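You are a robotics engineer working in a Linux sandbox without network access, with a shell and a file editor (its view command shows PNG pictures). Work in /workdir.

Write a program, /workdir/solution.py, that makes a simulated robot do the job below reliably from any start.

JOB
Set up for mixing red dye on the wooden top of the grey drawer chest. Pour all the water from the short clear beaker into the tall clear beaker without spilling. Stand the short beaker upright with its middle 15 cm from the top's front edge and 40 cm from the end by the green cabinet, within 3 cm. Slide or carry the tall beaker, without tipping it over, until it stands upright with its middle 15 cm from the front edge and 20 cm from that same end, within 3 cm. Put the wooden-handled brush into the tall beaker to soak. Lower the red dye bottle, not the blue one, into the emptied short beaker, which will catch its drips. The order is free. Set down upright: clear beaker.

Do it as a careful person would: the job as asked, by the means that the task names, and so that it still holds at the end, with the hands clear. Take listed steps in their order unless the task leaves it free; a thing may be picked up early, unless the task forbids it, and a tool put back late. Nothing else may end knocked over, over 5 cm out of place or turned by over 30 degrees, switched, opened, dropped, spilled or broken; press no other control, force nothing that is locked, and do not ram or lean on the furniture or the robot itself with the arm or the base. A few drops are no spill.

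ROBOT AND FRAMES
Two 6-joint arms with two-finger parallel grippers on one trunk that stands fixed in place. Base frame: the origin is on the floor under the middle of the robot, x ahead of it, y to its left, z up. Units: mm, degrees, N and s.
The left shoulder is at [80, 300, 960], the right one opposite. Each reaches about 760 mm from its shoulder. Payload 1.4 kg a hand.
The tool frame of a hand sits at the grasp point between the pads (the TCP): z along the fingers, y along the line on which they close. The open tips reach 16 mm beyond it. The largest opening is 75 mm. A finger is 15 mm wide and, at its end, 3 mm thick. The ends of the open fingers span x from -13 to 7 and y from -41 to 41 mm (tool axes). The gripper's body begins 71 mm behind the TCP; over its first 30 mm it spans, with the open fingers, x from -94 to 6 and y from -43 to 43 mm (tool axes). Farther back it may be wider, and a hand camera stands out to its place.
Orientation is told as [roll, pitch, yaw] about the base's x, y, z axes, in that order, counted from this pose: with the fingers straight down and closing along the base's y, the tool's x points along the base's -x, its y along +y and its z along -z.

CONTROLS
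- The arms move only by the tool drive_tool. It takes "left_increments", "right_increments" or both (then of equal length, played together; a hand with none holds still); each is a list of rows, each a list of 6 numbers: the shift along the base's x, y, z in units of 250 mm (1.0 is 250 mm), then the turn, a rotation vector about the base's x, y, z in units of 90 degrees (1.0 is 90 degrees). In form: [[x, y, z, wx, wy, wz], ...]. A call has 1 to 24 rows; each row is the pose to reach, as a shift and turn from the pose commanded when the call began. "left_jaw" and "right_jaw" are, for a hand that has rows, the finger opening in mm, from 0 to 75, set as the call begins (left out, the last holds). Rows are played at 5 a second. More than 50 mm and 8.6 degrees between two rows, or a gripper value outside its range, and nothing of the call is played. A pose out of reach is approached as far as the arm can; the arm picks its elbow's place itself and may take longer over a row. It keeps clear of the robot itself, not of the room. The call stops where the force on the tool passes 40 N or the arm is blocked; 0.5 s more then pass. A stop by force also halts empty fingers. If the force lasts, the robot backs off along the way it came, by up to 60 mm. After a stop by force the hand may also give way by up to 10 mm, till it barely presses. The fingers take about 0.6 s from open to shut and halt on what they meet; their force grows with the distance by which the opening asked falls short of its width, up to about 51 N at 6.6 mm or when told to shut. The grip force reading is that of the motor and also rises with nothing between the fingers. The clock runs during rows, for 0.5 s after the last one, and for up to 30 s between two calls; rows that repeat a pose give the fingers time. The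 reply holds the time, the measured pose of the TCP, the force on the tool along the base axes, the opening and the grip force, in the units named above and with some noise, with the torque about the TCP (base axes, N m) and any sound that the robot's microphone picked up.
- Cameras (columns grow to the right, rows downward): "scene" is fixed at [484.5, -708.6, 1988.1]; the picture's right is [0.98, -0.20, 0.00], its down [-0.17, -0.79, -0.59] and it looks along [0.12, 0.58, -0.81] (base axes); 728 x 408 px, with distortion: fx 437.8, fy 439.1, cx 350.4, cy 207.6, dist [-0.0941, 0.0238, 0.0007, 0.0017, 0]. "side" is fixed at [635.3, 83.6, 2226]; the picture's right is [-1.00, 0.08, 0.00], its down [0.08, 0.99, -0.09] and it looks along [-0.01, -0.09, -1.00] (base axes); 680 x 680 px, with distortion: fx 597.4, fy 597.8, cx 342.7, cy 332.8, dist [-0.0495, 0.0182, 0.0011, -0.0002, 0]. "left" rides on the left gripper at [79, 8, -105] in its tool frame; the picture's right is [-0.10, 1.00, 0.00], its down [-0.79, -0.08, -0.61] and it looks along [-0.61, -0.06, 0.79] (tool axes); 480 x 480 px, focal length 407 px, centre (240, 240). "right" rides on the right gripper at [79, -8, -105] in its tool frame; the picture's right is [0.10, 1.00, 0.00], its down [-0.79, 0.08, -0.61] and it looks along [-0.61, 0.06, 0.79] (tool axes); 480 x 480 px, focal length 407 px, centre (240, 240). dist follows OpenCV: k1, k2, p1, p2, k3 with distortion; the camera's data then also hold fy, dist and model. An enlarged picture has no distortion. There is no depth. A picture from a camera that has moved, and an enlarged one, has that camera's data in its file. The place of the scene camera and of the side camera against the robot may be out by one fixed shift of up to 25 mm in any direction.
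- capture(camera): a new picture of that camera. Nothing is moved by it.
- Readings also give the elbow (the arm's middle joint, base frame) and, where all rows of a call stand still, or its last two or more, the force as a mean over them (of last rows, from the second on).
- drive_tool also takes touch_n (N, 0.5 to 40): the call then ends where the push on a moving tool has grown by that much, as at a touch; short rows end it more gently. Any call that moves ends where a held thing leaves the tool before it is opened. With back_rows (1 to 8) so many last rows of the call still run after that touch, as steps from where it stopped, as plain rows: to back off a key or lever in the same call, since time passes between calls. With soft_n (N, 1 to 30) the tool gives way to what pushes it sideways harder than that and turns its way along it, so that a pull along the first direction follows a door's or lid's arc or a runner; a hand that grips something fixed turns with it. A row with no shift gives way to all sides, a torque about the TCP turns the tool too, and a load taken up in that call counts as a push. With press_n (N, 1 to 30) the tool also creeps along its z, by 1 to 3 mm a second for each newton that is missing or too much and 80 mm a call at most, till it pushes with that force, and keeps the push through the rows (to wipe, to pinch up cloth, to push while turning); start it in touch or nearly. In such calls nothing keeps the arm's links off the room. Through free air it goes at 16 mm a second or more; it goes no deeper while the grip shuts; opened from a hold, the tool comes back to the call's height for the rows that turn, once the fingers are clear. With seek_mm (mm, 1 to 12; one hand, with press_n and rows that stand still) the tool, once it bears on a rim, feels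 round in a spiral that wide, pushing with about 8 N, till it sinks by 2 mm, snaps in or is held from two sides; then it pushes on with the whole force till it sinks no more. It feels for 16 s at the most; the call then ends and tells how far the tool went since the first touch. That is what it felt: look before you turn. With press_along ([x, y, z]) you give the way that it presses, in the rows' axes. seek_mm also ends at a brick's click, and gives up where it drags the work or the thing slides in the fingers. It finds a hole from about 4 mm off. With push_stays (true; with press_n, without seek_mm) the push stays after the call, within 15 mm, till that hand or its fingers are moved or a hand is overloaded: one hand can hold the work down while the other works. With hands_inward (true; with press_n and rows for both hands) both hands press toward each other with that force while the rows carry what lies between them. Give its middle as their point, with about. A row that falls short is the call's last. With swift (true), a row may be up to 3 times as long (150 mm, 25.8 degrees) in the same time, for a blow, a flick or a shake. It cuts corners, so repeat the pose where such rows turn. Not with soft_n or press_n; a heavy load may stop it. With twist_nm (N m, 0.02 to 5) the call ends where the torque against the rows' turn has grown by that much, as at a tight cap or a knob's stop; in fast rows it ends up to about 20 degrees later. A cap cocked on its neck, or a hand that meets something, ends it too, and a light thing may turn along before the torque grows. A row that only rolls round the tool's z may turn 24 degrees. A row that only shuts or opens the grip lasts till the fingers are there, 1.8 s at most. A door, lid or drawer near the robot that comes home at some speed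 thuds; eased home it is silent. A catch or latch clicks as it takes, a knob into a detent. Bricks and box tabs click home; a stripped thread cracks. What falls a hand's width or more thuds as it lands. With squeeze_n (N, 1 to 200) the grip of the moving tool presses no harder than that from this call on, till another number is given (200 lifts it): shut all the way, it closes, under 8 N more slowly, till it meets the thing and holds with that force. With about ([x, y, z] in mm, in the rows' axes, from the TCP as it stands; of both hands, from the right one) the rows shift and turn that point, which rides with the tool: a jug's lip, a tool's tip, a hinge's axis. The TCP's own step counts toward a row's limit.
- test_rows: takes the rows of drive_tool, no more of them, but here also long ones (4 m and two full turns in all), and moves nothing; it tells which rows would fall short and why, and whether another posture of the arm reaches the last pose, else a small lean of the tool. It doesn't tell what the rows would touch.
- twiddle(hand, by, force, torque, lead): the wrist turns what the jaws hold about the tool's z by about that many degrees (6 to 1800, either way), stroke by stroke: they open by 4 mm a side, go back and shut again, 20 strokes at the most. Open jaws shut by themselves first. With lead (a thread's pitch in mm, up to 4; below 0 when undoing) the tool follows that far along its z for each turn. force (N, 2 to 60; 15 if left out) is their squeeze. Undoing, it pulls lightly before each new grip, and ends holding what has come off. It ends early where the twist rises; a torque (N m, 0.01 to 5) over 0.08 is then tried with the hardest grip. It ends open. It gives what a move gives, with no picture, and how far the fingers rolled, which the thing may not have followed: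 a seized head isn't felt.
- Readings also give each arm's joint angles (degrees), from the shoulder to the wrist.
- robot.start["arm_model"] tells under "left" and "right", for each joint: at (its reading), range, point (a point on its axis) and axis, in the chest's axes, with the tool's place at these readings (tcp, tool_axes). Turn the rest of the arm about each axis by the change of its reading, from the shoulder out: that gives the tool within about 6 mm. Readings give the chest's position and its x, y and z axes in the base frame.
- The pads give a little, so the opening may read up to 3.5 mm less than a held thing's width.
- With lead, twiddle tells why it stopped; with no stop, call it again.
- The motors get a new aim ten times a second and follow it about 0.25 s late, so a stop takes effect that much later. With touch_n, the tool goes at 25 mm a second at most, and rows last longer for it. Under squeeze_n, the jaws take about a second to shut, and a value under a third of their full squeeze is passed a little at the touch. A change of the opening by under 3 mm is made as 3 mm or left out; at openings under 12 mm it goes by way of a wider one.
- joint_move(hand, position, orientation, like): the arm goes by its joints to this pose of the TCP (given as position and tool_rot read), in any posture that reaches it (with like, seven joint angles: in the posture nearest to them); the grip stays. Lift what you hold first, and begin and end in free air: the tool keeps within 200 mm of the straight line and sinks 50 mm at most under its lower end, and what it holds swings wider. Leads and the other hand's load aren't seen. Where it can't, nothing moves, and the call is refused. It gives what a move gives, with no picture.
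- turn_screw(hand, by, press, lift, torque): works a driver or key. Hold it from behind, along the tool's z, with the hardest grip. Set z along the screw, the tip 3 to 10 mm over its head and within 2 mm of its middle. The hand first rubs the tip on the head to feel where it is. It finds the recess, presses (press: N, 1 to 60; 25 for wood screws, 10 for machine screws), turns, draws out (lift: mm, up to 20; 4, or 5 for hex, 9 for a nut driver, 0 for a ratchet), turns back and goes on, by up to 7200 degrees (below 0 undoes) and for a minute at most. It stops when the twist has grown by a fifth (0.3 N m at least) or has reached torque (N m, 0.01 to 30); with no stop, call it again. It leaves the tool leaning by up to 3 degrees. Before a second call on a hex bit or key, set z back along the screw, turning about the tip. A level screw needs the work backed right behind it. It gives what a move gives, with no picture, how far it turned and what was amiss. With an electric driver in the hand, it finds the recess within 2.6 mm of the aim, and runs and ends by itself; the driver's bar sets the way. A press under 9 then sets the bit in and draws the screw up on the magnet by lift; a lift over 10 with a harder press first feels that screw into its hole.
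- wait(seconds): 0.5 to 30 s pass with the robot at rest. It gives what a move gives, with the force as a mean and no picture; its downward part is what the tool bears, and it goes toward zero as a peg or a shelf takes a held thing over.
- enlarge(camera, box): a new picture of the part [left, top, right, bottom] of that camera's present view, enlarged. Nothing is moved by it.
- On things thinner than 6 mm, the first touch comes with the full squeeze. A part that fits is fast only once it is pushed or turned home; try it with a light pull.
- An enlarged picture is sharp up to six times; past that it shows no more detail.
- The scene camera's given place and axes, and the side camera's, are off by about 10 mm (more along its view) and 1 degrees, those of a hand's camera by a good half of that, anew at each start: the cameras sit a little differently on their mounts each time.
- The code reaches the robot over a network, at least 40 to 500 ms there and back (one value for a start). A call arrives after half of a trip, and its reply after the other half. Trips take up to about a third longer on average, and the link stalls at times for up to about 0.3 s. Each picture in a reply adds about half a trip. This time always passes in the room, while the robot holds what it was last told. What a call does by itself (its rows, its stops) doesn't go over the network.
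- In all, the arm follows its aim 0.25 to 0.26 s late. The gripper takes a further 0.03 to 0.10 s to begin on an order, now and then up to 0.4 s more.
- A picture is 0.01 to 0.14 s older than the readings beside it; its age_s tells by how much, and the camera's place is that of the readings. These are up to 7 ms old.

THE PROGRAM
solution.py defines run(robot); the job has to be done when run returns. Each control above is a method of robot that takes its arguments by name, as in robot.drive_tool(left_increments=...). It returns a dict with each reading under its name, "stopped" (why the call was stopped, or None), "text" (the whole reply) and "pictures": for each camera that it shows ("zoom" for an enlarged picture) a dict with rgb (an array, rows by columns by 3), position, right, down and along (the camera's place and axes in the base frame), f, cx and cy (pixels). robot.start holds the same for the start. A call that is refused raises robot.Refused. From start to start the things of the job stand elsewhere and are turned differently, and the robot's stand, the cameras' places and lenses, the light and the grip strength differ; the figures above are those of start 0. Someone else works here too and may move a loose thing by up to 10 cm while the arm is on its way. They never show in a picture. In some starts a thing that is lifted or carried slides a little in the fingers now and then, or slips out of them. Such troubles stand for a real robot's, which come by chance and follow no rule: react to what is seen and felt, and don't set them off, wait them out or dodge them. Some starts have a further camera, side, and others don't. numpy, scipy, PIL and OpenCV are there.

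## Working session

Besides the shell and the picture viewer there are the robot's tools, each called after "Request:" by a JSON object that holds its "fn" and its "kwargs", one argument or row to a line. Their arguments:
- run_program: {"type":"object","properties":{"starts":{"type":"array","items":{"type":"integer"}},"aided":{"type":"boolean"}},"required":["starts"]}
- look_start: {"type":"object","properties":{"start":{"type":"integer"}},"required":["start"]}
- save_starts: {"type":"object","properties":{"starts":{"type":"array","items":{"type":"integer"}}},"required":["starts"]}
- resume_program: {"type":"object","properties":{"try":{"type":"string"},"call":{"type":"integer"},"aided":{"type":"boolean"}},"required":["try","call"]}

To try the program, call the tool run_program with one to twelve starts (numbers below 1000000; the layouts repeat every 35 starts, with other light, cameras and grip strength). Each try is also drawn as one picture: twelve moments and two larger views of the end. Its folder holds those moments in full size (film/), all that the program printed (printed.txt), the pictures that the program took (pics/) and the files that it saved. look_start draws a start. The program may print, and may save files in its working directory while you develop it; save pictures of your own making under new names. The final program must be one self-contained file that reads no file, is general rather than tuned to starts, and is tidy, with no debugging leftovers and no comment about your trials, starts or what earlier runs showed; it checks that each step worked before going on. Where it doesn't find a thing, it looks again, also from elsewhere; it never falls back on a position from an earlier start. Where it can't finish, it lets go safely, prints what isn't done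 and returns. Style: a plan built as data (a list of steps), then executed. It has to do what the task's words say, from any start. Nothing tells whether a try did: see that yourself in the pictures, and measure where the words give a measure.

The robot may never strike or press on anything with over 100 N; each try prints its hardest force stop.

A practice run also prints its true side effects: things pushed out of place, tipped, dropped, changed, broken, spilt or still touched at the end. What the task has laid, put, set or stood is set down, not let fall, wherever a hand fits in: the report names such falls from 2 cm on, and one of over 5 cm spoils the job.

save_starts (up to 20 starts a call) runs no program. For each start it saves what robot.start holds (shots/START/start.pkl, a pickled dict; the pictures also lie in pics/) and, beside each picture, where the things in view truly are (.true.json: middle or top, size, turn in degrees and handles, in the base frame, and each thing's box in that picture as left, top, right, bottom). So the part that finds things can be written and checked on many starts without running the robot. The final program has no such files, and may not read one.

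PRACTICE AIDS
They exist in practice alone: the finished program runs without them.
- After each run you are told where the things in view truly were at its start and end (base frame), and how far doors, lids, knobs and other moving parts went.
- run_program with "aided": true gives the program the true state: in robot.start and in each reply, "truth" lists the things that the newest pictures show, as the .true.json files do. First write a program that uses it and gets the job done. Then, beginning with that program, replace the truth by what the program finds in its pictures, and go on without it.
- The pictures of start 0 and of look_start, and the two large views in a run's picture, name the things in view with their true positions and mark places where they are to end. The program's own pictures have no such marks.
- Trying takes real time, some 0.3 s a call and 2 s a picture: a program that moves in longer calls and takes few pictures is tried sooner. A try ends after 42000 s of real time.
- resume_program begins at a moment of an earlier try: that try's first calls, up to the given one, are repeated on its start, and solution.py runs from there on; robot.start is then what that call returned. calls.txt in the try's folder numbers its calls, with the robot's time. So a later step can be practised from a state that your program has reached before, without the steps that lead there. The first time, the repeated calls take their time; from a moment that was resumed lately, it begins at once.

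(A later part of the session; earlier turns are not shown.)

```bash
cd /workdir; cat src/30_view.py
```

```text
# ------------------------------------------------------------------------------ seeing

FINGER_OUTLINE = ((-28, 37.6, -13), (-6, 37.4, 14.5), (4, 37.7, 15.8), (6.3, 39.9, 16),
                  (7, 44.3, -13.2), (7.8, 52.7, -35.2))
PLAIN, COOL, WARM, WOODEN, REDDISH, BLUISH, YELLOW, DARK = range(8)

# The tint in which a thing's outline stands out from its ground: (up to z, tint).
TINTS = {
    TALL: ((150, COOL),),
    SHORT: ((100, COOL),),
    RED: ((110, REDDISH), (130, DARK)),
    BLUE: ((110, BLUISH), (130, DARK)),
    BRUSH: ((33, YELLOW), (58, COOL), (188, PLAIN)),
}

# The coloured part by which a lying thing is spotted: its tint, and its way to the middle.
MARKS = {BRUSH: (YELLOW, 77.0), RED: (REDDISH, -25.0)}


def blurred(image, sigma):
    return cv2.GaussianBlur(image, (0, 0), sigma)


def ramp(value, low, high):
    return np.clip((value - low) / (high - low), 0, 1)


def camera_pose(picture):
    pose = np.eye(4)
    pose[:3] = np.column_stack([picture[key] for key in ("right", "down", "along", "position")])
    return pose


def lens(picture):
    """The camera matrix and the distortion, as OpenCV takes them."""
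    matrix = np.array([[picture["f"], 0, picture["cx"]],
                       [0, picture.get("fy", picture["f"]), picture["cy"]], [0, 0, 1]])
    return matrix, np.array(picture.get("dist", np.zeros(5)), float)


class View:
    """A picture without distortion, with its camera's pose, its edges and its tints."""

    def __init__(self, picture):
        self.f, self.centre = picture["f"], np.array([picture["cx"], picture["cy"]])
        self.pose = camera_pose(picture)
        rgb = np.asarray(picture["rgb"], np.float32)
        if "dist" in picture:
            rgb = cv2.undistort(rgb, *lens(picture), None, lens({**picture, "fy": self.f})[0])
        red, green, blue = cv2.split(np.log(blurred(rgb, 1.0) + 14))
        light, warmth = (red + green + blue) / 3, red - blue
        redness = ramp(red - green, 0.55, 0.95) - ramp(-warmth, -0.05, 0.3)
        self.tints = np.dstack([0 * light, -7 * warmth, 7 * warmth, 3 * ramp(warmth, 0.3, 0.7),
                                3 * redness, -3 * redness, 3 * ramp(green - blue, 0.6, 0.95),
                                -3 * light])
        self.edges = self.thin_edges([light, warmth, green - (red + blue) / 2])
        self.cover = np.full(light.shape, np.inf, np.float32)
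        self.levels = {}

    @staticmethod
    def thin_edges(channels):
        """Edges one pixel wide, each as its strength times the cosine and the sine of
        twice its normal's angle."""
        slope = sum((cv2.Sobel(c, -1, 1, 0) + 1j * cv2.Sobel(c, -1, 0, 1)) ** 2 for c in channels)
        energy, angle = np.abs(slope), np.angle(slope) / 2
        rows, columns = np.indices(energy.shape, dtype=np.float32)
        beside = [cv2.remap(energy, columns + s * np.cos(angle), rows + s * np.sin(angle),
                            cv2.INTER_LINEAR) for s in (-1, 1)]
        grain = np.clip(6 * np.median(energy), 0.02, 0.1)
        edges = (energy >= np.maximum(*beside)) * slope / (energy + grain)
        return np.dstack([edges.real, edges.imag]).astype(np.float32)

    def level(self, blur):
        """The edges and the tints, blurred by about that many pixels."""
        blur = 2 ** (np.round(2 * np.log2(np.clip(blur, 1, 24))) / 2)
        if blur not in self.levels:
            edges = 4 * blur * (blurred(self.edges, blur) - blurred(self.edges, 3 * blur))
            self.levels[blur] = edges, blurred(self.tints, 0.6 * blur), blur
        return self.levels[blur]

    def pixels(self, points):
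        """The pixels and the depths of points in the base frame."""
        local = (points - self.pose[:3, 3]) @ self.pose[:3, :3]
        depth = np.maximum(local[..., 2], 1.0)
        return self.f * local[..., :2] / depth[..., None] + self.centre, depth

    @staticmethod
    def sample(image, pixels, *channel):
        column, row = (np.clip(pixels[..., k] + 0.5, 0, image.shape[1 - k] - 1).astype(np.intp)
                       for k in (0, 1))
        return image[(row, column, *channel)]

    def hide(self, spheres):
        """Note spheres, as rows of (x, y, z, radius), that hide what lies behind them."""
        pixels, depths = self.pixels(spheres[:, :3])
        for k in np.argsort(-depths):
            if depths[k] > 2 * spheres[k, 3]:
                cv2.circle(self.cover, pixels[k].round().astype(int).tolist(),
                           int(self.f * spheres[k, 3] / depths[k]), float(depths[k]), -1)

    def without(self, things):
        """This view with these things blanked out, so that nothing else is taken for them."""
        view = copy(self)
        view.cover = self.cover.copy()
        for name, pose in things.items():
            pixels, depths = self.pixels(transform(pose, thing_spheres(name)[:, :3]))
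            if depths.min() > 30:
                hull = cv2.convexHull(pixels.round().astype(np.int32))
                cv2.fillConvexPoly(view.cover, hull, 0)
                cv2.polylines(view.cover, [hull], True, 0, int(7 * self.f / depths.mean()) + 1)
        return view

    def evidence(self, shape, poses, blur):
        """For each pose of a shape: how well the picture matches the part of its outline
        that is in sight, and which share of the outline that is. blur is in mm."""
        eye = np.einsum("nij,ni->nj", poses[:, :3, :3], self.pose[:3, 3] - poses[:, :3, 3])
        middle, reach, inner, shown, tint = shape.outline(eye)
        pixels, depth = self.pixels(transform(poses, middle))
        tangent = self.pixels(transform(poses, middle + reach))[0] - pixels
        weight = shown * np.linalg.norm(tangent, axis=-1) * depth
        normal = unit(tangent[..., ::-1] * [1, -1])
        inward = self.pixels(transform(poses, inner))[0] - pixels
        normal *= np.sign((inward * normal).sum(-1, keepdims=True))
        edges, tints, blur = self.level(blur * self.f / np.median(depth[:, 0]))
        edge = cv2.remap(edges, pixels.astype(np.float32), None, cv2.INTER_LINEAR)
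        edge = (edge[..., 0] * (normal[..., 0] ** 2 - normal[..., 1] ** 2)
                + edge[..., 1] * 2 * normal[..., 0] * normal[..., 1])
        step = normal * (1.5 + blur)
        outside, *insides = (self.sample(tints, pixels + way, tint)
                             for way in (-step, step, step + shape.solid * inward))
        contrast = np.tanh(np.array(insides) - outside).mean(0)
        size = np.array(self.cover.shape[::-1])
        seen = weight * ((np.abs(pixels - size / 2) < size / 2 - 3).all(-1)
                         & (depth < self.sample(self.cover, pixels)))
        count = 1 + (tint != PLAIN)
        in_sight = (seen * count).sum(1) + 1e-9
        match = (seen * (np.tanh(1.3 * edge) + contrast)).sum(1) / in_sight
        return match, in_sight / ((weight * count).sum(1) + 1e-9)


class Lathe:
    """The outline of a thing that is round about its z axis, or that much flatter along x."""
    solid = 0.5

    def __init__(self, profile, tints, clear=False, flatness=1.0):
        low, high = profile[0][0], profile[-1][0]
        corners = np.array([(low, 0), *profile, (high, 0)], float)
        self.middle, self.clear, self.scale = UP * (low + high) / 2, clear, (flatness, 1, 1)
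        faces = np.diff(corners, axis=0)
        normals = unit(faces[:, ::-1] * [-1, 1])
        self.sides = np.array([(*(corner + face * (k + 0.5) / count), *(face / count), *normal)
                               for corner, face, normal in zip(corners, faces, normals)
                               for count in [int(np.ceil(face[0] / 12 - 0.1))]
                               for k in range(count)]).T
        self.rings = np.array([(*corner, 2 * np.pi * k / count, 2 * np.pi / count, *below, *above)
                               for corner, below, above in zip(corners[1:], normals, normals[1:])
                               for count in [int(corner[1] / 2) + 4] for k in range(count)]).T
        heights = np.concatenate([self.sides[0], self.sides[0], self.rings[0]])
        limits, tints = np.transpose(tints)
        self.tint = tints[np.searchsorted(limits, heights)]
        self.inner = np.outer(np.clip(heights, low + 6, high - 6), UP)

    @staticmethod
    def around(z, radius, angle):
        return np.stack(np.broadcast_arrays(radius * np.cos(angle), radius * np.sin(angle), z), -1)

    def outline(self, eye):
        """As seen from each eye point: the middles of short lines, their lengths as vectors,
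        points on their inner sides, how well they show, and the tint inside them."""
        x, y, height = (eye / self.scale).T[..., None]
        distance, bearing = np.hypot(x, y) + 1e-6, np.arctan2(y, x)
        z, radius, rise, widening, up, out = self.sides
        cosine = (radius - (height - z) * up / out) / distance
        grazing = np.arccos(np.clip(cosine, -1, 1))
        parts = [(self.around(z, radius, angle), self.around(rise, widening, angle),
                  np.abs(cosine) < 1, True) for angle in (bearing - grazing, bearing + grazing)]
        z, radius, angle, arc, *normals = self.rings
        below, above = (up * (height - z) + out * (distance * np.cos(angle) - radius) > 0
                        for up, out in (normals[:2], normals[2:]))
        parts.append((self.around(z, radius, bearing + angle),
                      self.around(0, radius * arc, bearing + angle + np.pi / 2),
                      (below != above) | self.clear, below != above))
        middle, reach, shown = (np.concatenate([part[k] for part in parts], 1) for k in range(3))
        outer = np.concatenate([np.broadcast_to(part[3], part[2].shape) for part in parts], 1)
        return (middle * self.scale, reach * self.scale, self.inner,
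                shown * np.where(self.tint == PLAIN, 0.4, 1.0), np.where(outer, self.tint, PLAIN))


class Brush:
    """The outline of a flat head on a round handle."""
    solid = Lathe.solid
    middle = UP * HEIGHT[BRUSH] / 2
    parts = (Lathe(PROFILES[BRUSH][:2], TINTS[BRUSH], flatness=0.5),
             Lathe(PROFILES[BRUSH][2:], TINTS[BRUSH]))

    def outline(self, eye):
        pairs = zip(*(part.outline(eye) for part in self.parts))
        return [np.concatenate(pair, axis) for pair, axis in zip(pairs, (1, 1, 0, 1, 1))]


def dashes(corners, spacing):
    """The middles of short lines along these corners, and their lengths as vectors."""
    corners = np.asarray(corners, float)
    return np.swapaxes([(start + (end - start) * (k + 0.5) / count, (end - start) / count)
                        for start, end in zip(corners, corners[1:])
                        for count in [int(np.linalg.norm(end - start) / spacing) + 1]
                        for k in range(count)], 0, 1)


class Slab:
    """The outline of the wooden top."""
    solid = 0.02

    def __init__(self):
        self.corners = np.array([(0, 0, 0), (1, 0, 0), (1, 1, 0), (0, 1, 0), (0, 0, 0)]) * (*TOP_SIZE, 0)
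        self.middle = self.corners[2] / 2
        self.lines, self.reach = dashes(self.corners, 40.0)

    def outline(self, eye):
        side_shows = ((eye[:, None] - self.lines) * np.cross(self.reach, UP)).sum(-1) > 0
        lines = self.lines - TOP_THICKNESS * side_shows[..., None] * UP
        return lines, self.reach, self.middle[None], 1.0, np.full(len(self.lines), WOODEN)


class Fingers:
    """The outline of the wide open fingers in the tool frame, as the hand's camera sees it."""
    solid = 0.3
    middle = HAND_CAMERA

    def __init__(self):
        lines, reach = dashes(FINGER_OUTLINE, 3.0)
        inner = (lines + np.mean(FINGER_OUTLINE, 0)) / 2
        self.parts = [np.concatenate([part, part * [1, -1, 1]]) for part in (lines, reach, inner)]

    def outline(self, eye):
        return *self.parts, 1.0, np.full(len(self.parts[0]), DARK)


SHAPES = {name: Brush() if name == BRUSH else Lathe(PROFILES[name], TINTS[name], name in BEAKERS)
          for name in PROFILES}
HANDLE = Lathe(((95, 8.5), (188, 8.5)), ((188, WARM),))
SLAB, FINGERS = Slab(), Fingers()


@dataclass
class Sighting:
    pose: np.ndarray
    match: float
    in_sight: float


def fit(views, shape, guess, spread, blur, seeds=None, pivot=None):
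    """The pose near the guess in which a shape explains the views best.

    spread holds how far the guess may be off: three shifts, and three turns about the
    pivot or the shape's middle. The search begins at the seeds (such changes), if given, and under that
    much blur, which is then taken away by stages.
    """
    spread = np.asarray(spread, float)
    pivot = transform(guess, [shape.middle])[0] if pivot is None else pivot
    lever = np.linalg.norm(shape.middle) * np.pi / 180
    worth = 60 / np.clip(sum(view.evidence(shape, guess[None], blur)[1] for view in views), 0.1, 1)
    random = np.random.default_rng(0)

    def poses_of(changes):
        poses = shift(*(pivot + changes[:, :3]).T)
        poses[:, :3, :3] = Rotation.from_rotvec(changes[:, 3:], degrees=True).as_matrix()
        return poses @ shift(*-pivot) @ guess

    def merit(changes):
        poses = poses_of(changes)
        looks = (view.evidence(shape, poses, blur) for view in views)
        return (worth * sum((match - 0.2) * share for match, share in looks)
                - 0.5 * ((changes / np.maximum(spread, 1e-6)) ** 2).sum(1))

    changes = random.normal(0, 1, (2500, 6)) * spread if seeds is None else seeds
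    while True:
        merits = np.concatenate([merit(changes[k:k + 2500]) for k in range(0, len(changes), 2500)])
        best = changes[np.argsort(-merits)[:30]]
        if blur < 0.5:
            break
        blur *= 0.78
        parent, a, b = best[random.integers(0, len(best), (3, 300))]
        jitter = np.minimum(0.7 * blur / np.repeat((1, lever), 3), 0.5 * spread)
        changes = np.concatenate([best, parent + 0.6 * (a - b) * random.random((300, 1))
                                  + jitter * random.normal(0, 1, (300, 6))])
    pose = poses_of(best[:1])
    match, share = np.concatenate([view.evidence(shape, pose, 1.5) for view in views], 1)
    return Sighting(pose[0], match @ share / (share.sum() + 1e-9), share.sum())


def grid(*ranges):
    """Changes for fit: all mixes of these shifts along x and y and turns about z."""
    x, y, spin = mixes(*ranges)
    return np.column_stack([x, y, 0 * x, 0 * x, 0 * x, spin])


def find_top(view):
    """The top's pose as a fixed camera sees it, wherever it stands before the robot."""
    ahead = standing(600.0, 0.0) @ turn("z", -90.0) @ shift(*-SLAB.middle)
    seeds = grid(np.arange(-350, 351, 50), np.arange(-750, 751, 50), np.arange(-63, 64, 7))
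    rough = fit([view], SLAB, ahead, (500, 800, 45, 1.3, 1.3, 60), 40.0, seeds)
    return fit([view], SLAB, rough.pose, (25, 25, 25, 1.3, 1.3, 1.5), 14.0)


def levelling(view, top):
    """The change to a camera's pose that brings the top it sees level and to its height."""
    eye = shift(*view.pose[:3, 3])
    spin = np.degrees(np.cross(top[:3, 2], UP))
    change = moved(eye, np.zeros(3), spin) @ inverse(eye)
    return shift(0.0, 0.0, TOP_HEIGHT - (change @ top)[2, 3]) @ change


def search(views, scene, name, upright):
    """Look for a thing all over the top, but rather near where it was last seen."""
    spots = transform(scene.top, grid(np.arange(-40, TOP_SIZE[0], 12),
                                      np.arange(-40, TOP_SIZE[1], 12), [0])[:, :3])
    x, y, _ = scene.things.get(name, scene.top)[:3, 3]
    guess, spins = standing(x, y), np.zeros(len(spots))
    if not upright:
        tint, to_middle = MARKS[name]
        marked = sum(view.sample(view.level(2)[1], view.pixels(spots + 12 * UP)[0], tint)
                     for view in views)
        guess, spins = lying(name, x, y, 0.0), np.tile(np.arange(-180.0, 180, 6), 60)
        spots = (np.repeat(spots[np.argsort(-marked)[:60]], 60, axis=0)
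                 + to_middle * turn("z", spins)[:, :3, 0])
    middle = transform(guess, [SHAPES[name].middle])[0]
    seeds = np.column_stack([(spots - middle)[:, :2], np.zeros((len(spots), 3)), spins])
    far = 250.0 if name in scene.things else 5000.0
    return fit(views, SHAPES[name], guess, (far, far, 0, 0, 0, 0 if upright else 1000), 6.0, seeds)


def find_handle(views, tall):
    """The brush's handle in the tall beaker's mouth, leaning any way."""
    tilt, way = mixes(range(0, 33, 2), np.radians(range(0, 360, 6)))
    direction = np.column_stack([np.cos(way), np.sin(way), 0 * way])
    slid = np.interp(tilt, (14, 30), (0, -36))[:, None]
    seeds = np.hstack([slid * direction, tilt[:, None] * np.cross(UP, direction)])
    upright = moved(tall, FLOOR_THICKNESS * UP)
    return fit(views, HANDLE, upright, (25, 25, 2, 25, 25, 0), 3.0, seeds, upright[:3, 3])


class Eyes:
    """The cameras, with what has been learnt about how they really sit."""

    def __init__(self, robot, arms):
        self.robot, self.arms = robot, arms
        self.pictures = robot.start["pictures"]
        self.corrections = {}
        self.mounts = {side: inverse(arm.pose) @ camera_pose(self.pictures[side])
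                       for side, arm in arms.items()}

    def hand_view(self, arm):
        view = View(self.robot.capture(camera=arm.side)["pictures"][arm.side])
        view.pose = arm.pose @ self.mounts[arm.side]
        fingers = finger_spheres(arm.width)
        view.hide(np.column_stack([transform(arm.pose, fingers[:, :3]), fingers[:, 3]]))
        return view

    def finger_view(self, arm):
        """A hand camera's view in the tool frame, with the fingers not masked."""
        view = View(self.robot.capture(camera=arm.side)["pictures"][arm.side])
        view.pose = self.mounts[arm.side]
        return view

    def tie_to_fingers(self, arm, views):
        """Correct a hand camera's mount by where it sees the open fingers."""
        fingers = fit(views, FINGERS, np.eye(4), (5, 4, 7, 0.4, 0.4, 0.4), 3.0)
        if fingers.match > 0.4:
            self.mounts[arm.side] = inverse(fingers.pose) @ self.mounts[arm.side]

    def hide_arms(self, view):
        view.hide(np.concatenate([arm_spheres(side, arm.pose, arm.width)
                                  for side, arm in self.arms.items()]))
        return view

    def tie_to_top(self):
        """Correct the fixed cameras by where they see the top. Gives its pose, or None."""
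        sightings = []
        for camera in sorted({"scene", "side"} & set(self.pictures)):
            view = self.hide_arms(View(self.robot.capture(camera=camera)["pictures"][camera]))
            top = find_top(view)
            if top.match > 0.62 and top.in_sight > 0.45:
                sightings.append((top.match, camera, top.pose, levelling(view, top.pose) @ top.pose))
        if not sightings:
            return None
        *_, surest = max(sightings)
        agreeing = [sighting for sighting in sightings if apart(sighting[3], surest) < 80]
        mean = np.mean([level for *_, level in agreeing], axis=0)
        top = standing(*mean[:2, 3]) @ turn("z", heading(mean[:, 0]))
        self.corrections = {camera: top @ inverse(pose) for _, camera, pose, _ in agreeing}
        return top

    def fixed_views(self, points):
        """Pictures of these points from the fixed cameras, enlarged as far as they fit."""
        views = []
        for camera, correction in self.corrections.items():
            picture = self.pictures[camera]
            local = transform(inverse(correction @ camera_pose(picture)), points)
            pixels = cv2.projectPoints(local, np.zeros(3), np.zeros(3), *lens(picture))[0][:, 0]
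            low, high = np.clip([pixels.min(0), pixels.max(0)], 0, picture["rgb"].shape[1::-1])
            if (high - low).min() > 30:
                reply = self.robot.enlarge(camera=camera, box=[int(x) for x in (*low, *high)])
                view = View(reply["pictures"]["zoom"])
                view.pose = correction @ view.pose
                views.append(self.hide_arms(view))
        return views

    def shift_all(self, change):
        self.corrections = {camera: change @ correction
                            for camera, correction in self.corrections.items()}
```

```bash
cd /workdir; cat src/40_arm.py; cat dev/mk.sh dev/ed.py dev/log.py dev/hist.py dev/show.py
```

```text
# ------------------------------------------------------------------------------ moving

ROW_UNITS = np.repeat((250.0, 90.0), 3)


class Setback(Exception):
    """A step did not go as planned; the job goes on from a fresh look."""


class Arm:
    """One arm. Its joints are soft, so the command is kept apart from the reading."""

    def __init__(self, robot, side):
        self.robot, self.side = robot, side
        self.reading = robot.start
        self.command = self.pose
        self.jaw = self.width
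        self.lead = np.zeros(6)
        self.load = None  # what it holds: (name, the thing's pose in the tool frame)
        self.way_out = None  # while the fingers are round a thing: the pose to back off to

    @property
    def aim(self):
        """The pose last aimed at."""
        return moved(self.command, -self.lead[:3], -self.lead[3:])

    @property
    def pose(self):
        rotation = Rotation.from_euler("xyz", self.reading[f"{self.side}_tool_rot"], degrees=True)
        pose = shift(*self.reading[f"{self.side}_position"])
        pose[:3, :3] = rotation.as_matrix()
        return pose @ FINGERS_DOWN

    @property
    def width(self):
        return self.reading[f"{self.side}_gripper_width"]

    def play(self, poses):
        """Send one row for each pose, led by what the arm is known to trail."""
        poses, shortfalls = list(poses), 0
        while poses:
            aims = [moved(pose, self.lead[:3], self.lead[3:]) for pose in poses[:24]]
            rows = [(np.concatenate(difference(self.command, aim)) / ROW_UNITS).tolist()
                    for aim in aims]
            self.reading = self.robot.drive_tool(
                **{f"{self.side}_increments": rows, f"{self.side}_jaw": self.jaw})
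            if self.reading["stopped"]:
                self.command, self.lead = self.pose, np.zeros(6)
                raise Setback(self.reading["stopped"])
            short = re.search(r"out of reach.*?row (\d+).*?by ([\d.]+) mm", self.reading["text"])
            self.command, poses = aims[-1], poses[int(short[1]) if short else 24:]
            if short:  # such a row ends the call, with the command at the nearest pose in reach
                self.command = moved(self.pose, self.lead[:3], self.lead[3:])
                shortfalls += 1
                if float(short[2]) > 20 or shortfalls > 8:
                    raise Setback(f"a pose is out of the {self.side} arm's reach")
                if poses:
                    poses[:1] = between(self.aim, poses[0], 45.0, 8.0)

    def follow(self, waypoints, step=30.0, turn_step=6.5):
        """Go through the waypoints from the pose last aimed at, easing in and out."""
        fine = along([self.aim, *waypoints], step / 8, turn_step / 8)
        done, chosen = 0, []
        while done < len(fine):
            left = len(fine) - done
            done += min(8, 3 + done // 2, max(2, left // 2), left)
            chosen.append(fine[done - 1])
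        self.play(chosen)

    def settle(self, tolerance=2.0, most=45.0, rounds=4):
        """Lead the command further, by no more than `most`, till the reading lies at the aim."""
        before = self.lead
        for _ in range(rounds):
            offset, spin = difference(self.pose, self.aim)
            if np.linalg.norm(offset) < tolerance and np.linalg.norm(spin) < 1.5:
                return
            more = self.lead - before + np.concatenate([limited(offset, 35.0), limited(spin, 7.0)])
            more = np.concatenate([limited(more[:3], most), limited(more[3:], most / 5)])
            aim, self.lead = self.aim, before + more
            self.play([aim] * 2)
        if np.linalg.norm(difference(self.pose, self.aim)[0]) > 16:
            raise Setback(f"the {self.side} hand does not get to its aim")

    def go(self, target, step, tolerance=2.0, most=45.0):
        self.follow([target], step)
        self.settle(tolerance, most)

    def tare(self):
        """Count the lead from here, so that it tells what a load adds."""
        self.command, self.lead = self.aim, np.zeros(6)

    def unload(self, target):
        """Sink to a target while the lead is taken away, so that the top takes the load.
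        Then stop pressing: aim where the hand is."""
        self.lead = np.zeros(6)
        self.follow([target], 6.0, 1.5)
        self.follow([self.pose])

    def set_jaw(self, opening):
        self.jaw = opening
        self.play([self.aim] * 5)
#!/bin/bash
# mk.sh -> final; mk.sh dev -> with logging; mk.sh noside -> logging, without the side camera
cd /workdir
case "$1" in
 dev) cat src/[0-9]*.py dev/log.py > solution.py;;
 noside) (cat src/[0-9]*.py; sed 's/NO_SIDE=False/NO_SIDE=True/' dev/log.py) > solution.py;;
 *) cat src/[0-9]*.py > solution.py;;
esac
python3 -c "import ast;ast.parse(open('solution.py').read())"
def sub(p,old,new):
    s=open(p).read(); assert s.count(old)==1,(p,old,s.count(old)); open(p,'w').write(s.replace(old,new))
def span(p,a,b,new):
    s=open(p).read(); i=s.index(a); j=s.index(b,i) if b else len(s); open(p,'w').write(s[:i]+new+s[j:])
G,P,R,V,A,J=['/workdir/src/'+n+'.py' for n in('10_geom','20_plan','25_route','30_view','40_arm','60_job')]


# ---- development logging
import pickle, sys, traceback
LOG=[]; CALLS=[0,0.0]; NO_SIDE=False
import builtins
_F=[]
def say(*a):
    if not _F: _F.append(open('log.txt','w'))
    builtins.print(*a,file=_F[0],flush=True)
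def print(*a):
    say(*a); t=' '.join(map(str,a))
    if not t.startswith('Plan'): builtins.print('t%.0f c%d'%(CALLS[1],CALLS[0]),t[:150])
class _Proxy:
    def __init__(s,robot):
        s._r=robot; s.start=dict(robot.start); s.Refused=robot.Refused
        if NO_SIDE: s.start['pictures']={k:v for k,v in robot.start['pictures'].items() if k!='side'}
    def __getattr__(s,n):
        def call(**k):
            r=getattr(s._r,n)(**k); CALLS[0]+=1; CALLS[1]=r.get('clock',CALLS[1])
            for p in r.get('pictures',{}).values(): p['call']=CALLS[0]; p['cam']=k.get('camera'); p['truth']=r.get('truth')
            extra=[l for l in r['text'].split('\n') if not l.startswith(('left_','right_','chest','clock','left joints','right joints'))]
            if n=='drive_tool' and (r['stopped'] or extra): say('   !!',CALLS,r['stopped'],extra)
            return r
        return call
_vi=View.__init__
def _init(s,p): _vi(s,p); s.meta={k:v for k,v in p.items() if k!='rgb'}; s.hidden=[]
View.__init__=_init
_vh=View.hide
def _hide(s,sp): _vh(s,sp); s.hidden.append(sp)
View.hide=_hide
_fit=fit
def fit(views,shape,guess,spread,blur,seeds=None,pivot=None):
    r=_fit(views,shape,guess,spread,blur,seeds,pivot); f=sys._getframe(1); who=f.f_code.co_name
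    if who=='search' and f.f_back.f_code.co_name=='plainness': return r
    name=([n for n,s in SHAPES.items() if s is shape] or ['top' if shape is SLAB else 'handle' if shape is HANDLE else 'fingers'])[0]
    LOG.append(dict(who=who,name=name,views=[(v.meta,v.pose.copy(),list(v.hidden)) for v in views],guess=guess,spread=spread,blur=blur,pivot=pivot,pose=r.pose,match=r.match,share=r.in_sight,t=CALLS[1],top=JOB[0].scene.top if JOB and JOB[0].scene else None))
    d=np.concatenate(difference(guess,r.pose)); d[:3]=transform(r.pose,[shape.middle])[0]-transform(guess,[shape.middle])[0]
    if who in('search','confirm'): say('      %d %s %s %.2f/%.2f d%.0f'%(len(LOG)-1,who,name[:5],r.match,r.in_sight,np.hypot(*d[:2])))
    else: say('    %d %s %s m %.2f/%.2f'%(len(LOG)-1,who,name,r.match,r.in_sight),d.round(1).tolist())
    return r
JOB=[]
def _wrap(cls,n,tell):
    old=getattr(cls,n)
    def new(s,*a,**k):
        r=old(s,*a,**k); tell(s,r,*a); return r
    setattr(cls,n,new)
def _arm(tag): return lambda s,r,*a: say('  %s %s t%.0f c%d'%(tag,s.side,CALLS[1],CALLS[0]),s.pose[:3,3].round().astype(int).tolist(),'err',np.concatenate(difference(s.aim,s.pose)).round().astype(int).tolist(),'lead',s.lead.round().astype(int).tolist(),'w',s.width)
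for _n in ('settle','unload','set_jaw'): _wrap(Arm,_n,_arm(_n))
_wrap(Job,'__init__',lambda s,r,*a:JOB.append(s))
_wrap(Job,'choose',lambda s,r,st,sides:say('== %s: %s pitch %.0f cost %.0f'%(st,r.side,lean(r.grip@FINGERS_DOWN),r.cost)))
_wrap(Job,'realign',lambda s,r,o:say('  realign',np.round(o[:2],1)))
_wrap(Job,'check_hold',lambda s,r,a:say('  hold: lean %.1f w %.1f tcp in thing'%(lean(a.pose@a.load[1]),a.width),inverse(a.load[1])[:3,3].round(1),'err',np.concatenate(difference(a.aim,a.pose)).round().astype(int).tolist()))
_run=run
def run(robot):
    try: _run(_Proxy(robot))
    except Exception: traceback.print_exc(file=sys.stdout)
    finally: pickle.dump(LOG,open('log.pkl','wb'))
    sc=JOB[0].scene
    if sc.top is not None: print('END',{n[:5]:(inverse(sc.top)@p)[:2,3].round().tolist() for n,p in sc.things.items()},CALLS)
from show import *
d,L=load(sys.argv[1]); last={}
for e in L:
    for meta,_,_ in e['views']:
        for t in (meta['truth'] or []):
            if len(sys.argv)>2 and not any(k in t['name'] for k in sys.argv[2:]): continue
            p=np.array(t.get('centre',t.get('top'))); seen=last.setdefault(t['name'],[])
            if not any(np.abs(p-q).max()<2 for q in seen[-2:]+seen[:2]):
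                seen.append(p); print('c%d t%.0f %s'%(meta['call'],e['t'],e['who']),t['name'],p.round(),t.get('yaw'),{k:v for k,v in t.items() if k in('tilt','up')})
from base import *
import os
def load(run):
    d=glob.glob(f'/workdir/runs/*{run}')[-1] if not run.startswith('/') else run
    return d,pickle.load(open(d+'/log.pkl','rb'))
def picfile(d,meta):
    calls=[l.split() for l in open(d+'/calls.txt') if l[0].isdigit()]
    k=sum(1 for l in calls[:meta['call']] if l[3] in('capture','enlarge'))
    return [f for f in sorted(glob.glob(d+'/pics/*.png')) if '/000_' not in f][k-1]
def views_of(d,e):
    out=[]
    for meta,pose,hidden in e['views']:
        img=cv2.imread(picfile(d,meta)); pic=dict(meta,rgb=img[...,::-1].copy())
        v=View(pic); v.pose=pose.copy(); v.img=bgr(pic); v.meta=meta
        for h in hidden: v.hide(h)
        out.append(v)
    return out
def shape_of(e): return SHAPES.get(e['name']) or {'top':SLAB,'handle':HANDLE,'fingers':FINGERS}[e['name']]
def tile(v,e,i,size=320,crop=True):
    sh=shape_of(e); img=v.img
    H,W=img.shape[:2]; x0,y0,w=0,0,max(H,W)
    if crop and v.meta['cam'] in('scene','side') and e['name']!='top':
        p,dep=v.pixels(transform(e['pose'],[sh.middle])); w=int(300*v.f/dep[0]); x0,y0=int(p[0,0]-w/2),int(p[0,1]-w/2)
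    s=size/w
    out=cv2.warpAffine(img,np.array([[s,0,-x0*s+s/2-.5],[0,s,-y0*s+s/2-.5]]),(size,size),flags=cv2.INTER_AREA if s<1 else cv2.INTER_CUBIC)
    c=v.centre; v.centre=c-(x0,y0)
    if e['who']!='search': draw(out,v,sh,e['guess'],(255,0,255),s)
    draw(out,v,sh,e['pose'],(0,255,0),s); v.centre=c
    cv2.putText(out,'%d %s %s %.2f c%d'%(i,e['who'],e['name'][:5],e['match'],v.meta['call']),(2,12),0,.42,(0,255,255),1)
    return out
def sheet(tiles,cols=4,name='/workdir/v/show.png'):
    while len(tiles)%cols and len(tiles)>cols: tiles.append(tiles[0]*0)
    cv2.imwrite(name,np.vstack([np.hstack(tiles[k:k+cols]) for k in range(0,len(tiles),cols)]))
if __name__=='__main__':
    size=int(os.environ.get('SZ',320)); tiles=[]
    for a in sys.argv[1:]:
        if '_' in a: d,L=load(a); continue
        e=L[int(a)]
        tiles+=[tile(v,e,int(a),size,not os.environ.get('FULL')) for v in views_of(d,e)]
    sheet(tiles,max(1,1300//size))
```

```bash
cd /workdir; cat src/60_job.py
```

```text
# ---------------------------------------------------------------------------- the work

ATTEMPTS = 14
HELD_WIDTHS = {TALL: (2.5, 17), SHORT: (2.5, 17), RED: (19, 32), BRUSH: (11, 23)}
POUR_STAGES = (15, 30, 45, 60, 75, 90, 104)

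# The match from which a thing counts as seen: from afar, and by the hand that takes it.
SURE = {TALL: 0.47, SHORT: 0.47, RED: 0.35, BLUE: 0.32, BRUSH: 0.3}
SURE_NEAR = {TALL: 0.48, SHORT: 0.48, RED: 0.55, BRUSH: 0.35}
SURE_HANDLE = 0.42

# Other places for the hands, which uncover the top and look down on it.
VANTAGES = [{side: shift(*shoulder) @ turn("z", np.sign(shoulder[1]) * yaw) @ shift(220, 0, 180)
             @ turn("y", -34.0) @ FINGERS_DOWN for side, shoulder in SHOULDERS.items()}
            for yaw in (45, 5, -35)]


class Job:
    def __init__(self, robot):
        self.robot = robot
        self.arms = {side: Arm(robot, side) for side in SHOULDERS}
        self.eyes = Eyes(robot, self.arms)
        self.scene = Scene(None, {}, doubt=20.0)

    # Looking

    def wake(self):
        """Raise the hands to rest, and learn how their cameras sit."""
        for side, arm in self.arms.items():
            arm.jaw, views = 75.0, []
            for pose in (moved(arm.aim, UP * max((REST[side] - arm.aim)[2, 3], 0)), REST[side]):
                arm.follow([pose])
                views.append(self.eyes.finger_view(arm))
            self.eyes.tie_to_fingers(arm, views)

    def views_of_top(self):
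        corners = mixes((-50, TOP_SIZE[0]), (-60, TOP_SIZE[1]), (0, 160)).T
        return self.eyes.fixed_views(transform(self.scene.top, corners))

    def locate(self, views, name, others):
        """Where the views show a thing, apart from these other things; None if nowhere."""
        things = self.scene.things
        if name == BRUSH and TALL in things and self.scene.poured:
            if find_handle(views, things[TALL]).match > SURE_HANDLE:
                return self.scene.goal(BRUSH)
        others = {other: things[other] for other in others if other != CONTAINERS.get(name)}
        views = [view.without(others) for view in views]
        for upright in {BRUSH: [False], RED: [True, False]}.get(name, [True]):
            sighting = search(views, self.scene, name, upright)
            stayed = name in things and apart(sighting.pose, things[name]) < 12
            if sighting.match > SURE[name] * (0.65 if stayed else 1) and sighting.in_sight > 0.25:
                return sighting.pose
        return None

    def survey(self, views, names):
        """Find these things, the plainest first. Gives the names of those not seen."""
        def plainness(name):
            return 0 if name == BRUSH else search(views, self.scene, name, True).match

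        found, unseen = [name for name in self.scene.things if name not in names], []
        for name in sorted(names, key=plainness, reverse=True):
            pose = self.locate(views, name, found)
            if pose is None:
                unseen.append(name)
            else:
                self.scene.things[name] = pose
                found.append(name)
        return unseen

    def take_stock(self):
        """Find the top and all things, with the hands at rest or, if need be, elsewhere."""
        unseen = list(PROFILES)
        for vantage in [{}, *VANTAGES]:
            for side, pose in vantage.items():
                self.arms[side].follow([pose])
            if self.scene.top is None:
                self.scene.top = self.eyes.tie_to_top()
            if self.scene.top is not None:
                unseen = self.survey(self.views_of_top(), unseen)
                for side in vantage:
                    if unseen:
                        unseen = self.survey([self.eyes.hand_view(self.arms[side])], unseen)
            if not set(unseen) - {BLUE}:
                break
        for side in vantage:
            self.arms[side].follow([VANTAGES[1][side], REST[side]])
        for name in set(unseen) - {BLUE}:
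            print(f"The {name} is nowhere to be seen.")
            self.scene.things.pop(name, None)

    def confirm(self, views, load=None):
        """Check that what these views show of the things stands where it stood."""
        for name, pose in self.scene.without(load).things.items():
            if self.scene.container_of(name):
                continue
            sighting = fit(views, SHAPES[name], pose, (5, 5, 0, 0, 0, 0), 3.0)
            if sighting.in_sight > 0.5:
                if sighting.match < 0.6 * SURE[name]:
                    raise Setback(f"the {name} is no longer where it stood")
                self.scene = self.scene.with_thing(name, sighting.pose)

    def realign(self, offset):
        """Shift all that the fixed cameras tell, so that it agrees with the arm at work."""
        change = shift(offset[0], offset[1], 0.0)
        self.eyes.shift_all(change)
        self.scene = replace(self.scene.shifted(change), doubt=0.0)
        return change

    def sight(self, arm, name, guess, spread):
        """A thing's pose as the hand's camera sees it, within about spread of the guess."""
        turns = np.full(3, 0.8 + spread / 12) * (1, 1, 3 if lean(guess) > 45 else 0)
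        sighting = fit([self.eyes.hand_view(arm)], SHAPES[name], guess,
                       (spread, spread, min(spread, 7), *turns), 2 + spread / 4)
        if sighting.match < SURE_NEAR[name] or sighting.in_sight < 0.04:
            raise Setback(f"the hand's camera does not see the {name} where it stood")
        return sighting.pose

    def check_hold(self, arm):
        """Check that the load is still held, and see how it now lies in the fingers."""
        name, held = arm.load
        if not HELD_WIDTHS[name][0] < arm.width < HELD_WIDTHS[name][1]:
            raise Setback(f"the {name} is not in the fingers")
        view = self.eyes.hand_view(arm)
        for spread in (5, 14):
            sighting = fit([view], SHAPES[name], arm.pose @ held, np.full(6, spread),
                           3 + spread / 3, pivot=arm.pose[:3, 3])
            if sighting.match > SURE_NEAR[name]:
                arm.load = name, inverse(arm.pose) @ untwisted(sighting.pose, arm.pose @ held)
                return

    def check_load(self, arm):
        """See with the fixed cameras where the load truly hangs among the other things."""
        self.check_hold(arm)
        name, held = arm.load
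        pose = arm.pose @ held
        x, y, z = pose[:3, 3]
        views = self.eyes.fixed_views(
            mixes((x - 150, x + 150), (y - 150, y + 150), (TOP_HEIGHT, z + HEIGHT[name])).T)
        if not views:
            return
        sighting = fit(views, SHAPES[name], pose, (9, 9, 3, 2, 2, 2), 4.0, pivot=arm.pose[:3, 3])
        seen = sighting.match > 0.8 * SURE[name] and sighting.in_sight > 0.3
        self.confirm([view.without({name: sighting.pose if seen else pose}) for view in views], name)
        if seen:
            hanging = untwisted(sighting.pose, pose)
            change = self.realign((arm.pose - hanging @ inverse(held))[:2, 3])
            arm.load = name, inverse(arm.pose) @ change @ hanging

    # Handling

    def travel(self, arm, target):
        name = arm.load[0] if arm.load else None
        way = route(arm.side, self.scene.without(name), arm.aim, target,
                    arm.width if name else arm.jaw, arm.load, upright=name in BEAKERS)
        if way is None:
            raise Setback(f"the {arm.side} arm finds no free way")
        arm.follow(way[1:], 18.0 if name else 30.0)

    def choose(self, step, sides):
        way = choose_way(self.scene, step, sides) if is_ready(self.scene, step) else Way(IMPOSSIBLE)
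        if way.cost >= IMPOSSIBLE:
            raise Setback(f"no way to {step}")
        return way

    def pick(self, step):
        """Look at the thing, close in, grip and lift it. Gives the arm that holds it."""
        name = step.name
        way = self.choose(step, SHOULDERS)
        arm, container = self.arms[way.side], self.scene.container_of(name)
        arm.jaw = JAW[name]
        self.travel(arm, lookout(arm.side, self.scene, name, way.source @ way.grip))
        self.confirm(self.views_of_top())
        seen = self.sight(arm, name, self.scene.things[name], 10 + self.scene.doubt / 2)
        aim = [(0, 0, LOOK_AT[name])]
        self.realign((transform(seen, aim) - transform(self.scene.things[name], aim))[0])
        way = self.choose(step, [arm.side])
        source = seen @ inverse(self.scene.things[name]) @ way.source
        self.travel(arm, hovering(name, source, way.grip))
        arm.settle()
        source = self.sight(arm, name, source, 4)
        arm.way_out = hovering(name, source, way.grip)
        arm.follow([arm.way_out, source @ way.grip], 8.0)
        arm.settle(most=12.0)
        arm.tare()
        arm.set_jaw(0.0)
        if not HELD_WIDTHS[name][0] < arm.width < HELD_WIDTHS[name][1]:
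            raise Setback(f"the fingers missed the {name}")
        arm.load, arm.way_out = (name, inverse(way.grip)), None
        arm.go(moved(arm.aim, UP * lift_height(container)), 8.0, 4.0)
        self.check_hold(arm)
        return arm

    def pour(self, arm):
        """Tilt the short beaker over the tall one, stage by stage, until it has run dry."""
        def tools(tilts):
            return (pouring(self.scene.things[TALL], facing, hand, np.array(tilts, float))
                    @ inverse(arm.load[1]))

        grip = inverse(arm.load[1])
        cost = pour_costs(arm.side, self.scene, grip[None])[:, 0]
        if cost.min() >= IMPOSSIBLE:
            raise Setback("no way to pour with this grip")
        facing, hand = SPINS[np.argmin(cost)], np.sign(grip[1, 3])
        self.travel(arm, tools(0))
        arm.settle(4.0)
        self.check_load(arm)
        reached = [0]
        try:
            for tilt in POUR_STAGES:
                arm.follow(tools([reached[-1], tilt]), 10.0, 4.0 if tilt <= 30 else 2.2)
                reached.append(tilt)
                arm.settle(3.0, rounds=1)
                if tilt in (30, 45, 90):
                    self.check_hold(arm)
            self.robot.wait(seconds=3)
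            self.check_hold(arm)
            if lean(arm.pose @ arm.load[1]) < 94:
                raise Setback("the short beaker did not tilt far enough to run dry")
            self.scene.poured = True
        finally:
            if arm.width > HELD_WIDTHS[SHORT][0]:
                arm.follow(tools(reached[::-1]), 18.0, 5.0)

    def put(self, arm, step):
        """Carry the load over its place, lower it, let go and back off."""
        def over(height, offset=np.eye(4)):
            place = shift(0.0, 0.0, height) @ step.place(self.scene)
            return place @ spin @ offset @ inverse(arm.load[1])

        name, container = step.name, step.container
        cost, poses = grip_costs(arm.side, self.scene, name, inverse(arm.load[1])[None],
                                 step.place(self.scene), container)
        if cost.min() >= IMPOSSIBLE:
            raise Setback(f"no way to {step} with this grip")
        spin = inverse(step.place(self.scene)) @ poses[np.argmin(cost)]
        clear = lift_height(container)
        self.travel(arm, over(clear + 10))
        arm.go(over(clear), 6.0, 3.0)
        self.check_load(arm)
        arm.go(over(clear - 4), 6.0)
        if container:
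            arm.follow([over(clear - 45)], 6.0)
            if (arm.pose - arm.aim)[2, 3] > 20:
                arm.follow([over(clear + 10)], 8.0)
                raise Setback(f"the {name} met the rim of the {container}")
        arm.go(over(10.0, seat(container)), 8.0, 3.0, most=12.0)
        arm.unload(over(-7.0, seat(container)))
        self.scene = self.scene.with_thing(name, step.place(self.scene))
        arm.way_out = hovering(name, arm.pose @ arm.load[1], inverse(arm.load[1]))
        self.let_go(arm, JAW[name])

    def let_go(self, arm, opening):
        arm.set_jaw(opening)
        way_out, arm.way_out, arm.load = arm.way_out, None, None
        arm.follow([way_out], 8.0)

    def park(self, arm):
        if np.linalg.norm((arm.aim - REST[arm.side])[:3, 3]) > 20:
            self.travel(arm, REST[arm.side])

    def perform(self, step):
        """Do one step of the plan and check that it worked."""
        arm = self.pick(step)
        if step.pour:
            self.pour(arm)
        self.put(arm, step)
        self.park(arm)
        self.take_stock()
        if step.aside is None and step.name in [other.name for other in open_steps(self.scene)]:
            raise Setback(f"the {step.name} did not end at its place")

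    def set_down(self, arm):
        """Put the load on the nearest free spot that suits the grip."""
        name, held = arm.load
        steps = [Step(name, aside=spot) for spot in free_spots(self.scene, name)]
        self.put(arm, min(steps, key=lambda step: (
            apart(step.place(self.scene), arm.pose @ held) / 10
            + grip_costs(arm.side, self.scene, name, inverse(held)[None],
                         step.place(self.scene), None)[0].min())))

    def get_ready(self):
        """Empty the hands safely, bring them to rest and see how things stand."""
        if self.scene.top is None:
            self.wake()
        for arm in self.arms.values():
            if arm.way_out is not None:
                self.let_go(arm, max(arm.jaw, 40.0))
            if arm.load and arm.width < HELD_WIDTHS[arm.load[0]][0]:
                name, fallen = arm.load[0], arm.pose @ arm.load[1]
                self.scene.things[name] = (lying(name, *fallen[:2, 3], heading(fallen[:, 2]))
                                           if name == BRUSH else standing(*fallen[:2, 3]))
                arm.load = None
                arm.follow([moved(arm.aim, 30 * UP - 15 * arm.aim[:3, 2])], 12.0)
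            if arm.load:
                self.scene.things[arm.load[0]] = arm.pose @ arm.load[1]
            if arm.load or np.linalg.norm((arm.aim - REST[arm.side])[:3, 3]) > 20:
                self.survey(self.views_of_top(),
                            [name for name in PROFILES if not arm.load or name != arm.load[0]])
            if arm.load:
                self.set_down(arm)
            self.park(arm)
        self.take_stock()


def run(robot):
    job = Job(robot)
    for attempts_left in range(ATTEMPTS, -1, -1):
        try:
            job.get_ready()
            plan = make_plan(job.scene) if attempts_left else []
            if plan:
                print("Plan:", "; ".join(map(str, plan)))
            for step in plan:
                job.perform(step)
            if not plan or not open_steps(job.scene):
                break
        except (Setback, robot.Refused) as setback:
            print("Setback:", setback)
    undone = open_steps(job.scene)
    print("Not done: " + "; ".join(map(str, undone)) if undone else "All is done.")
```

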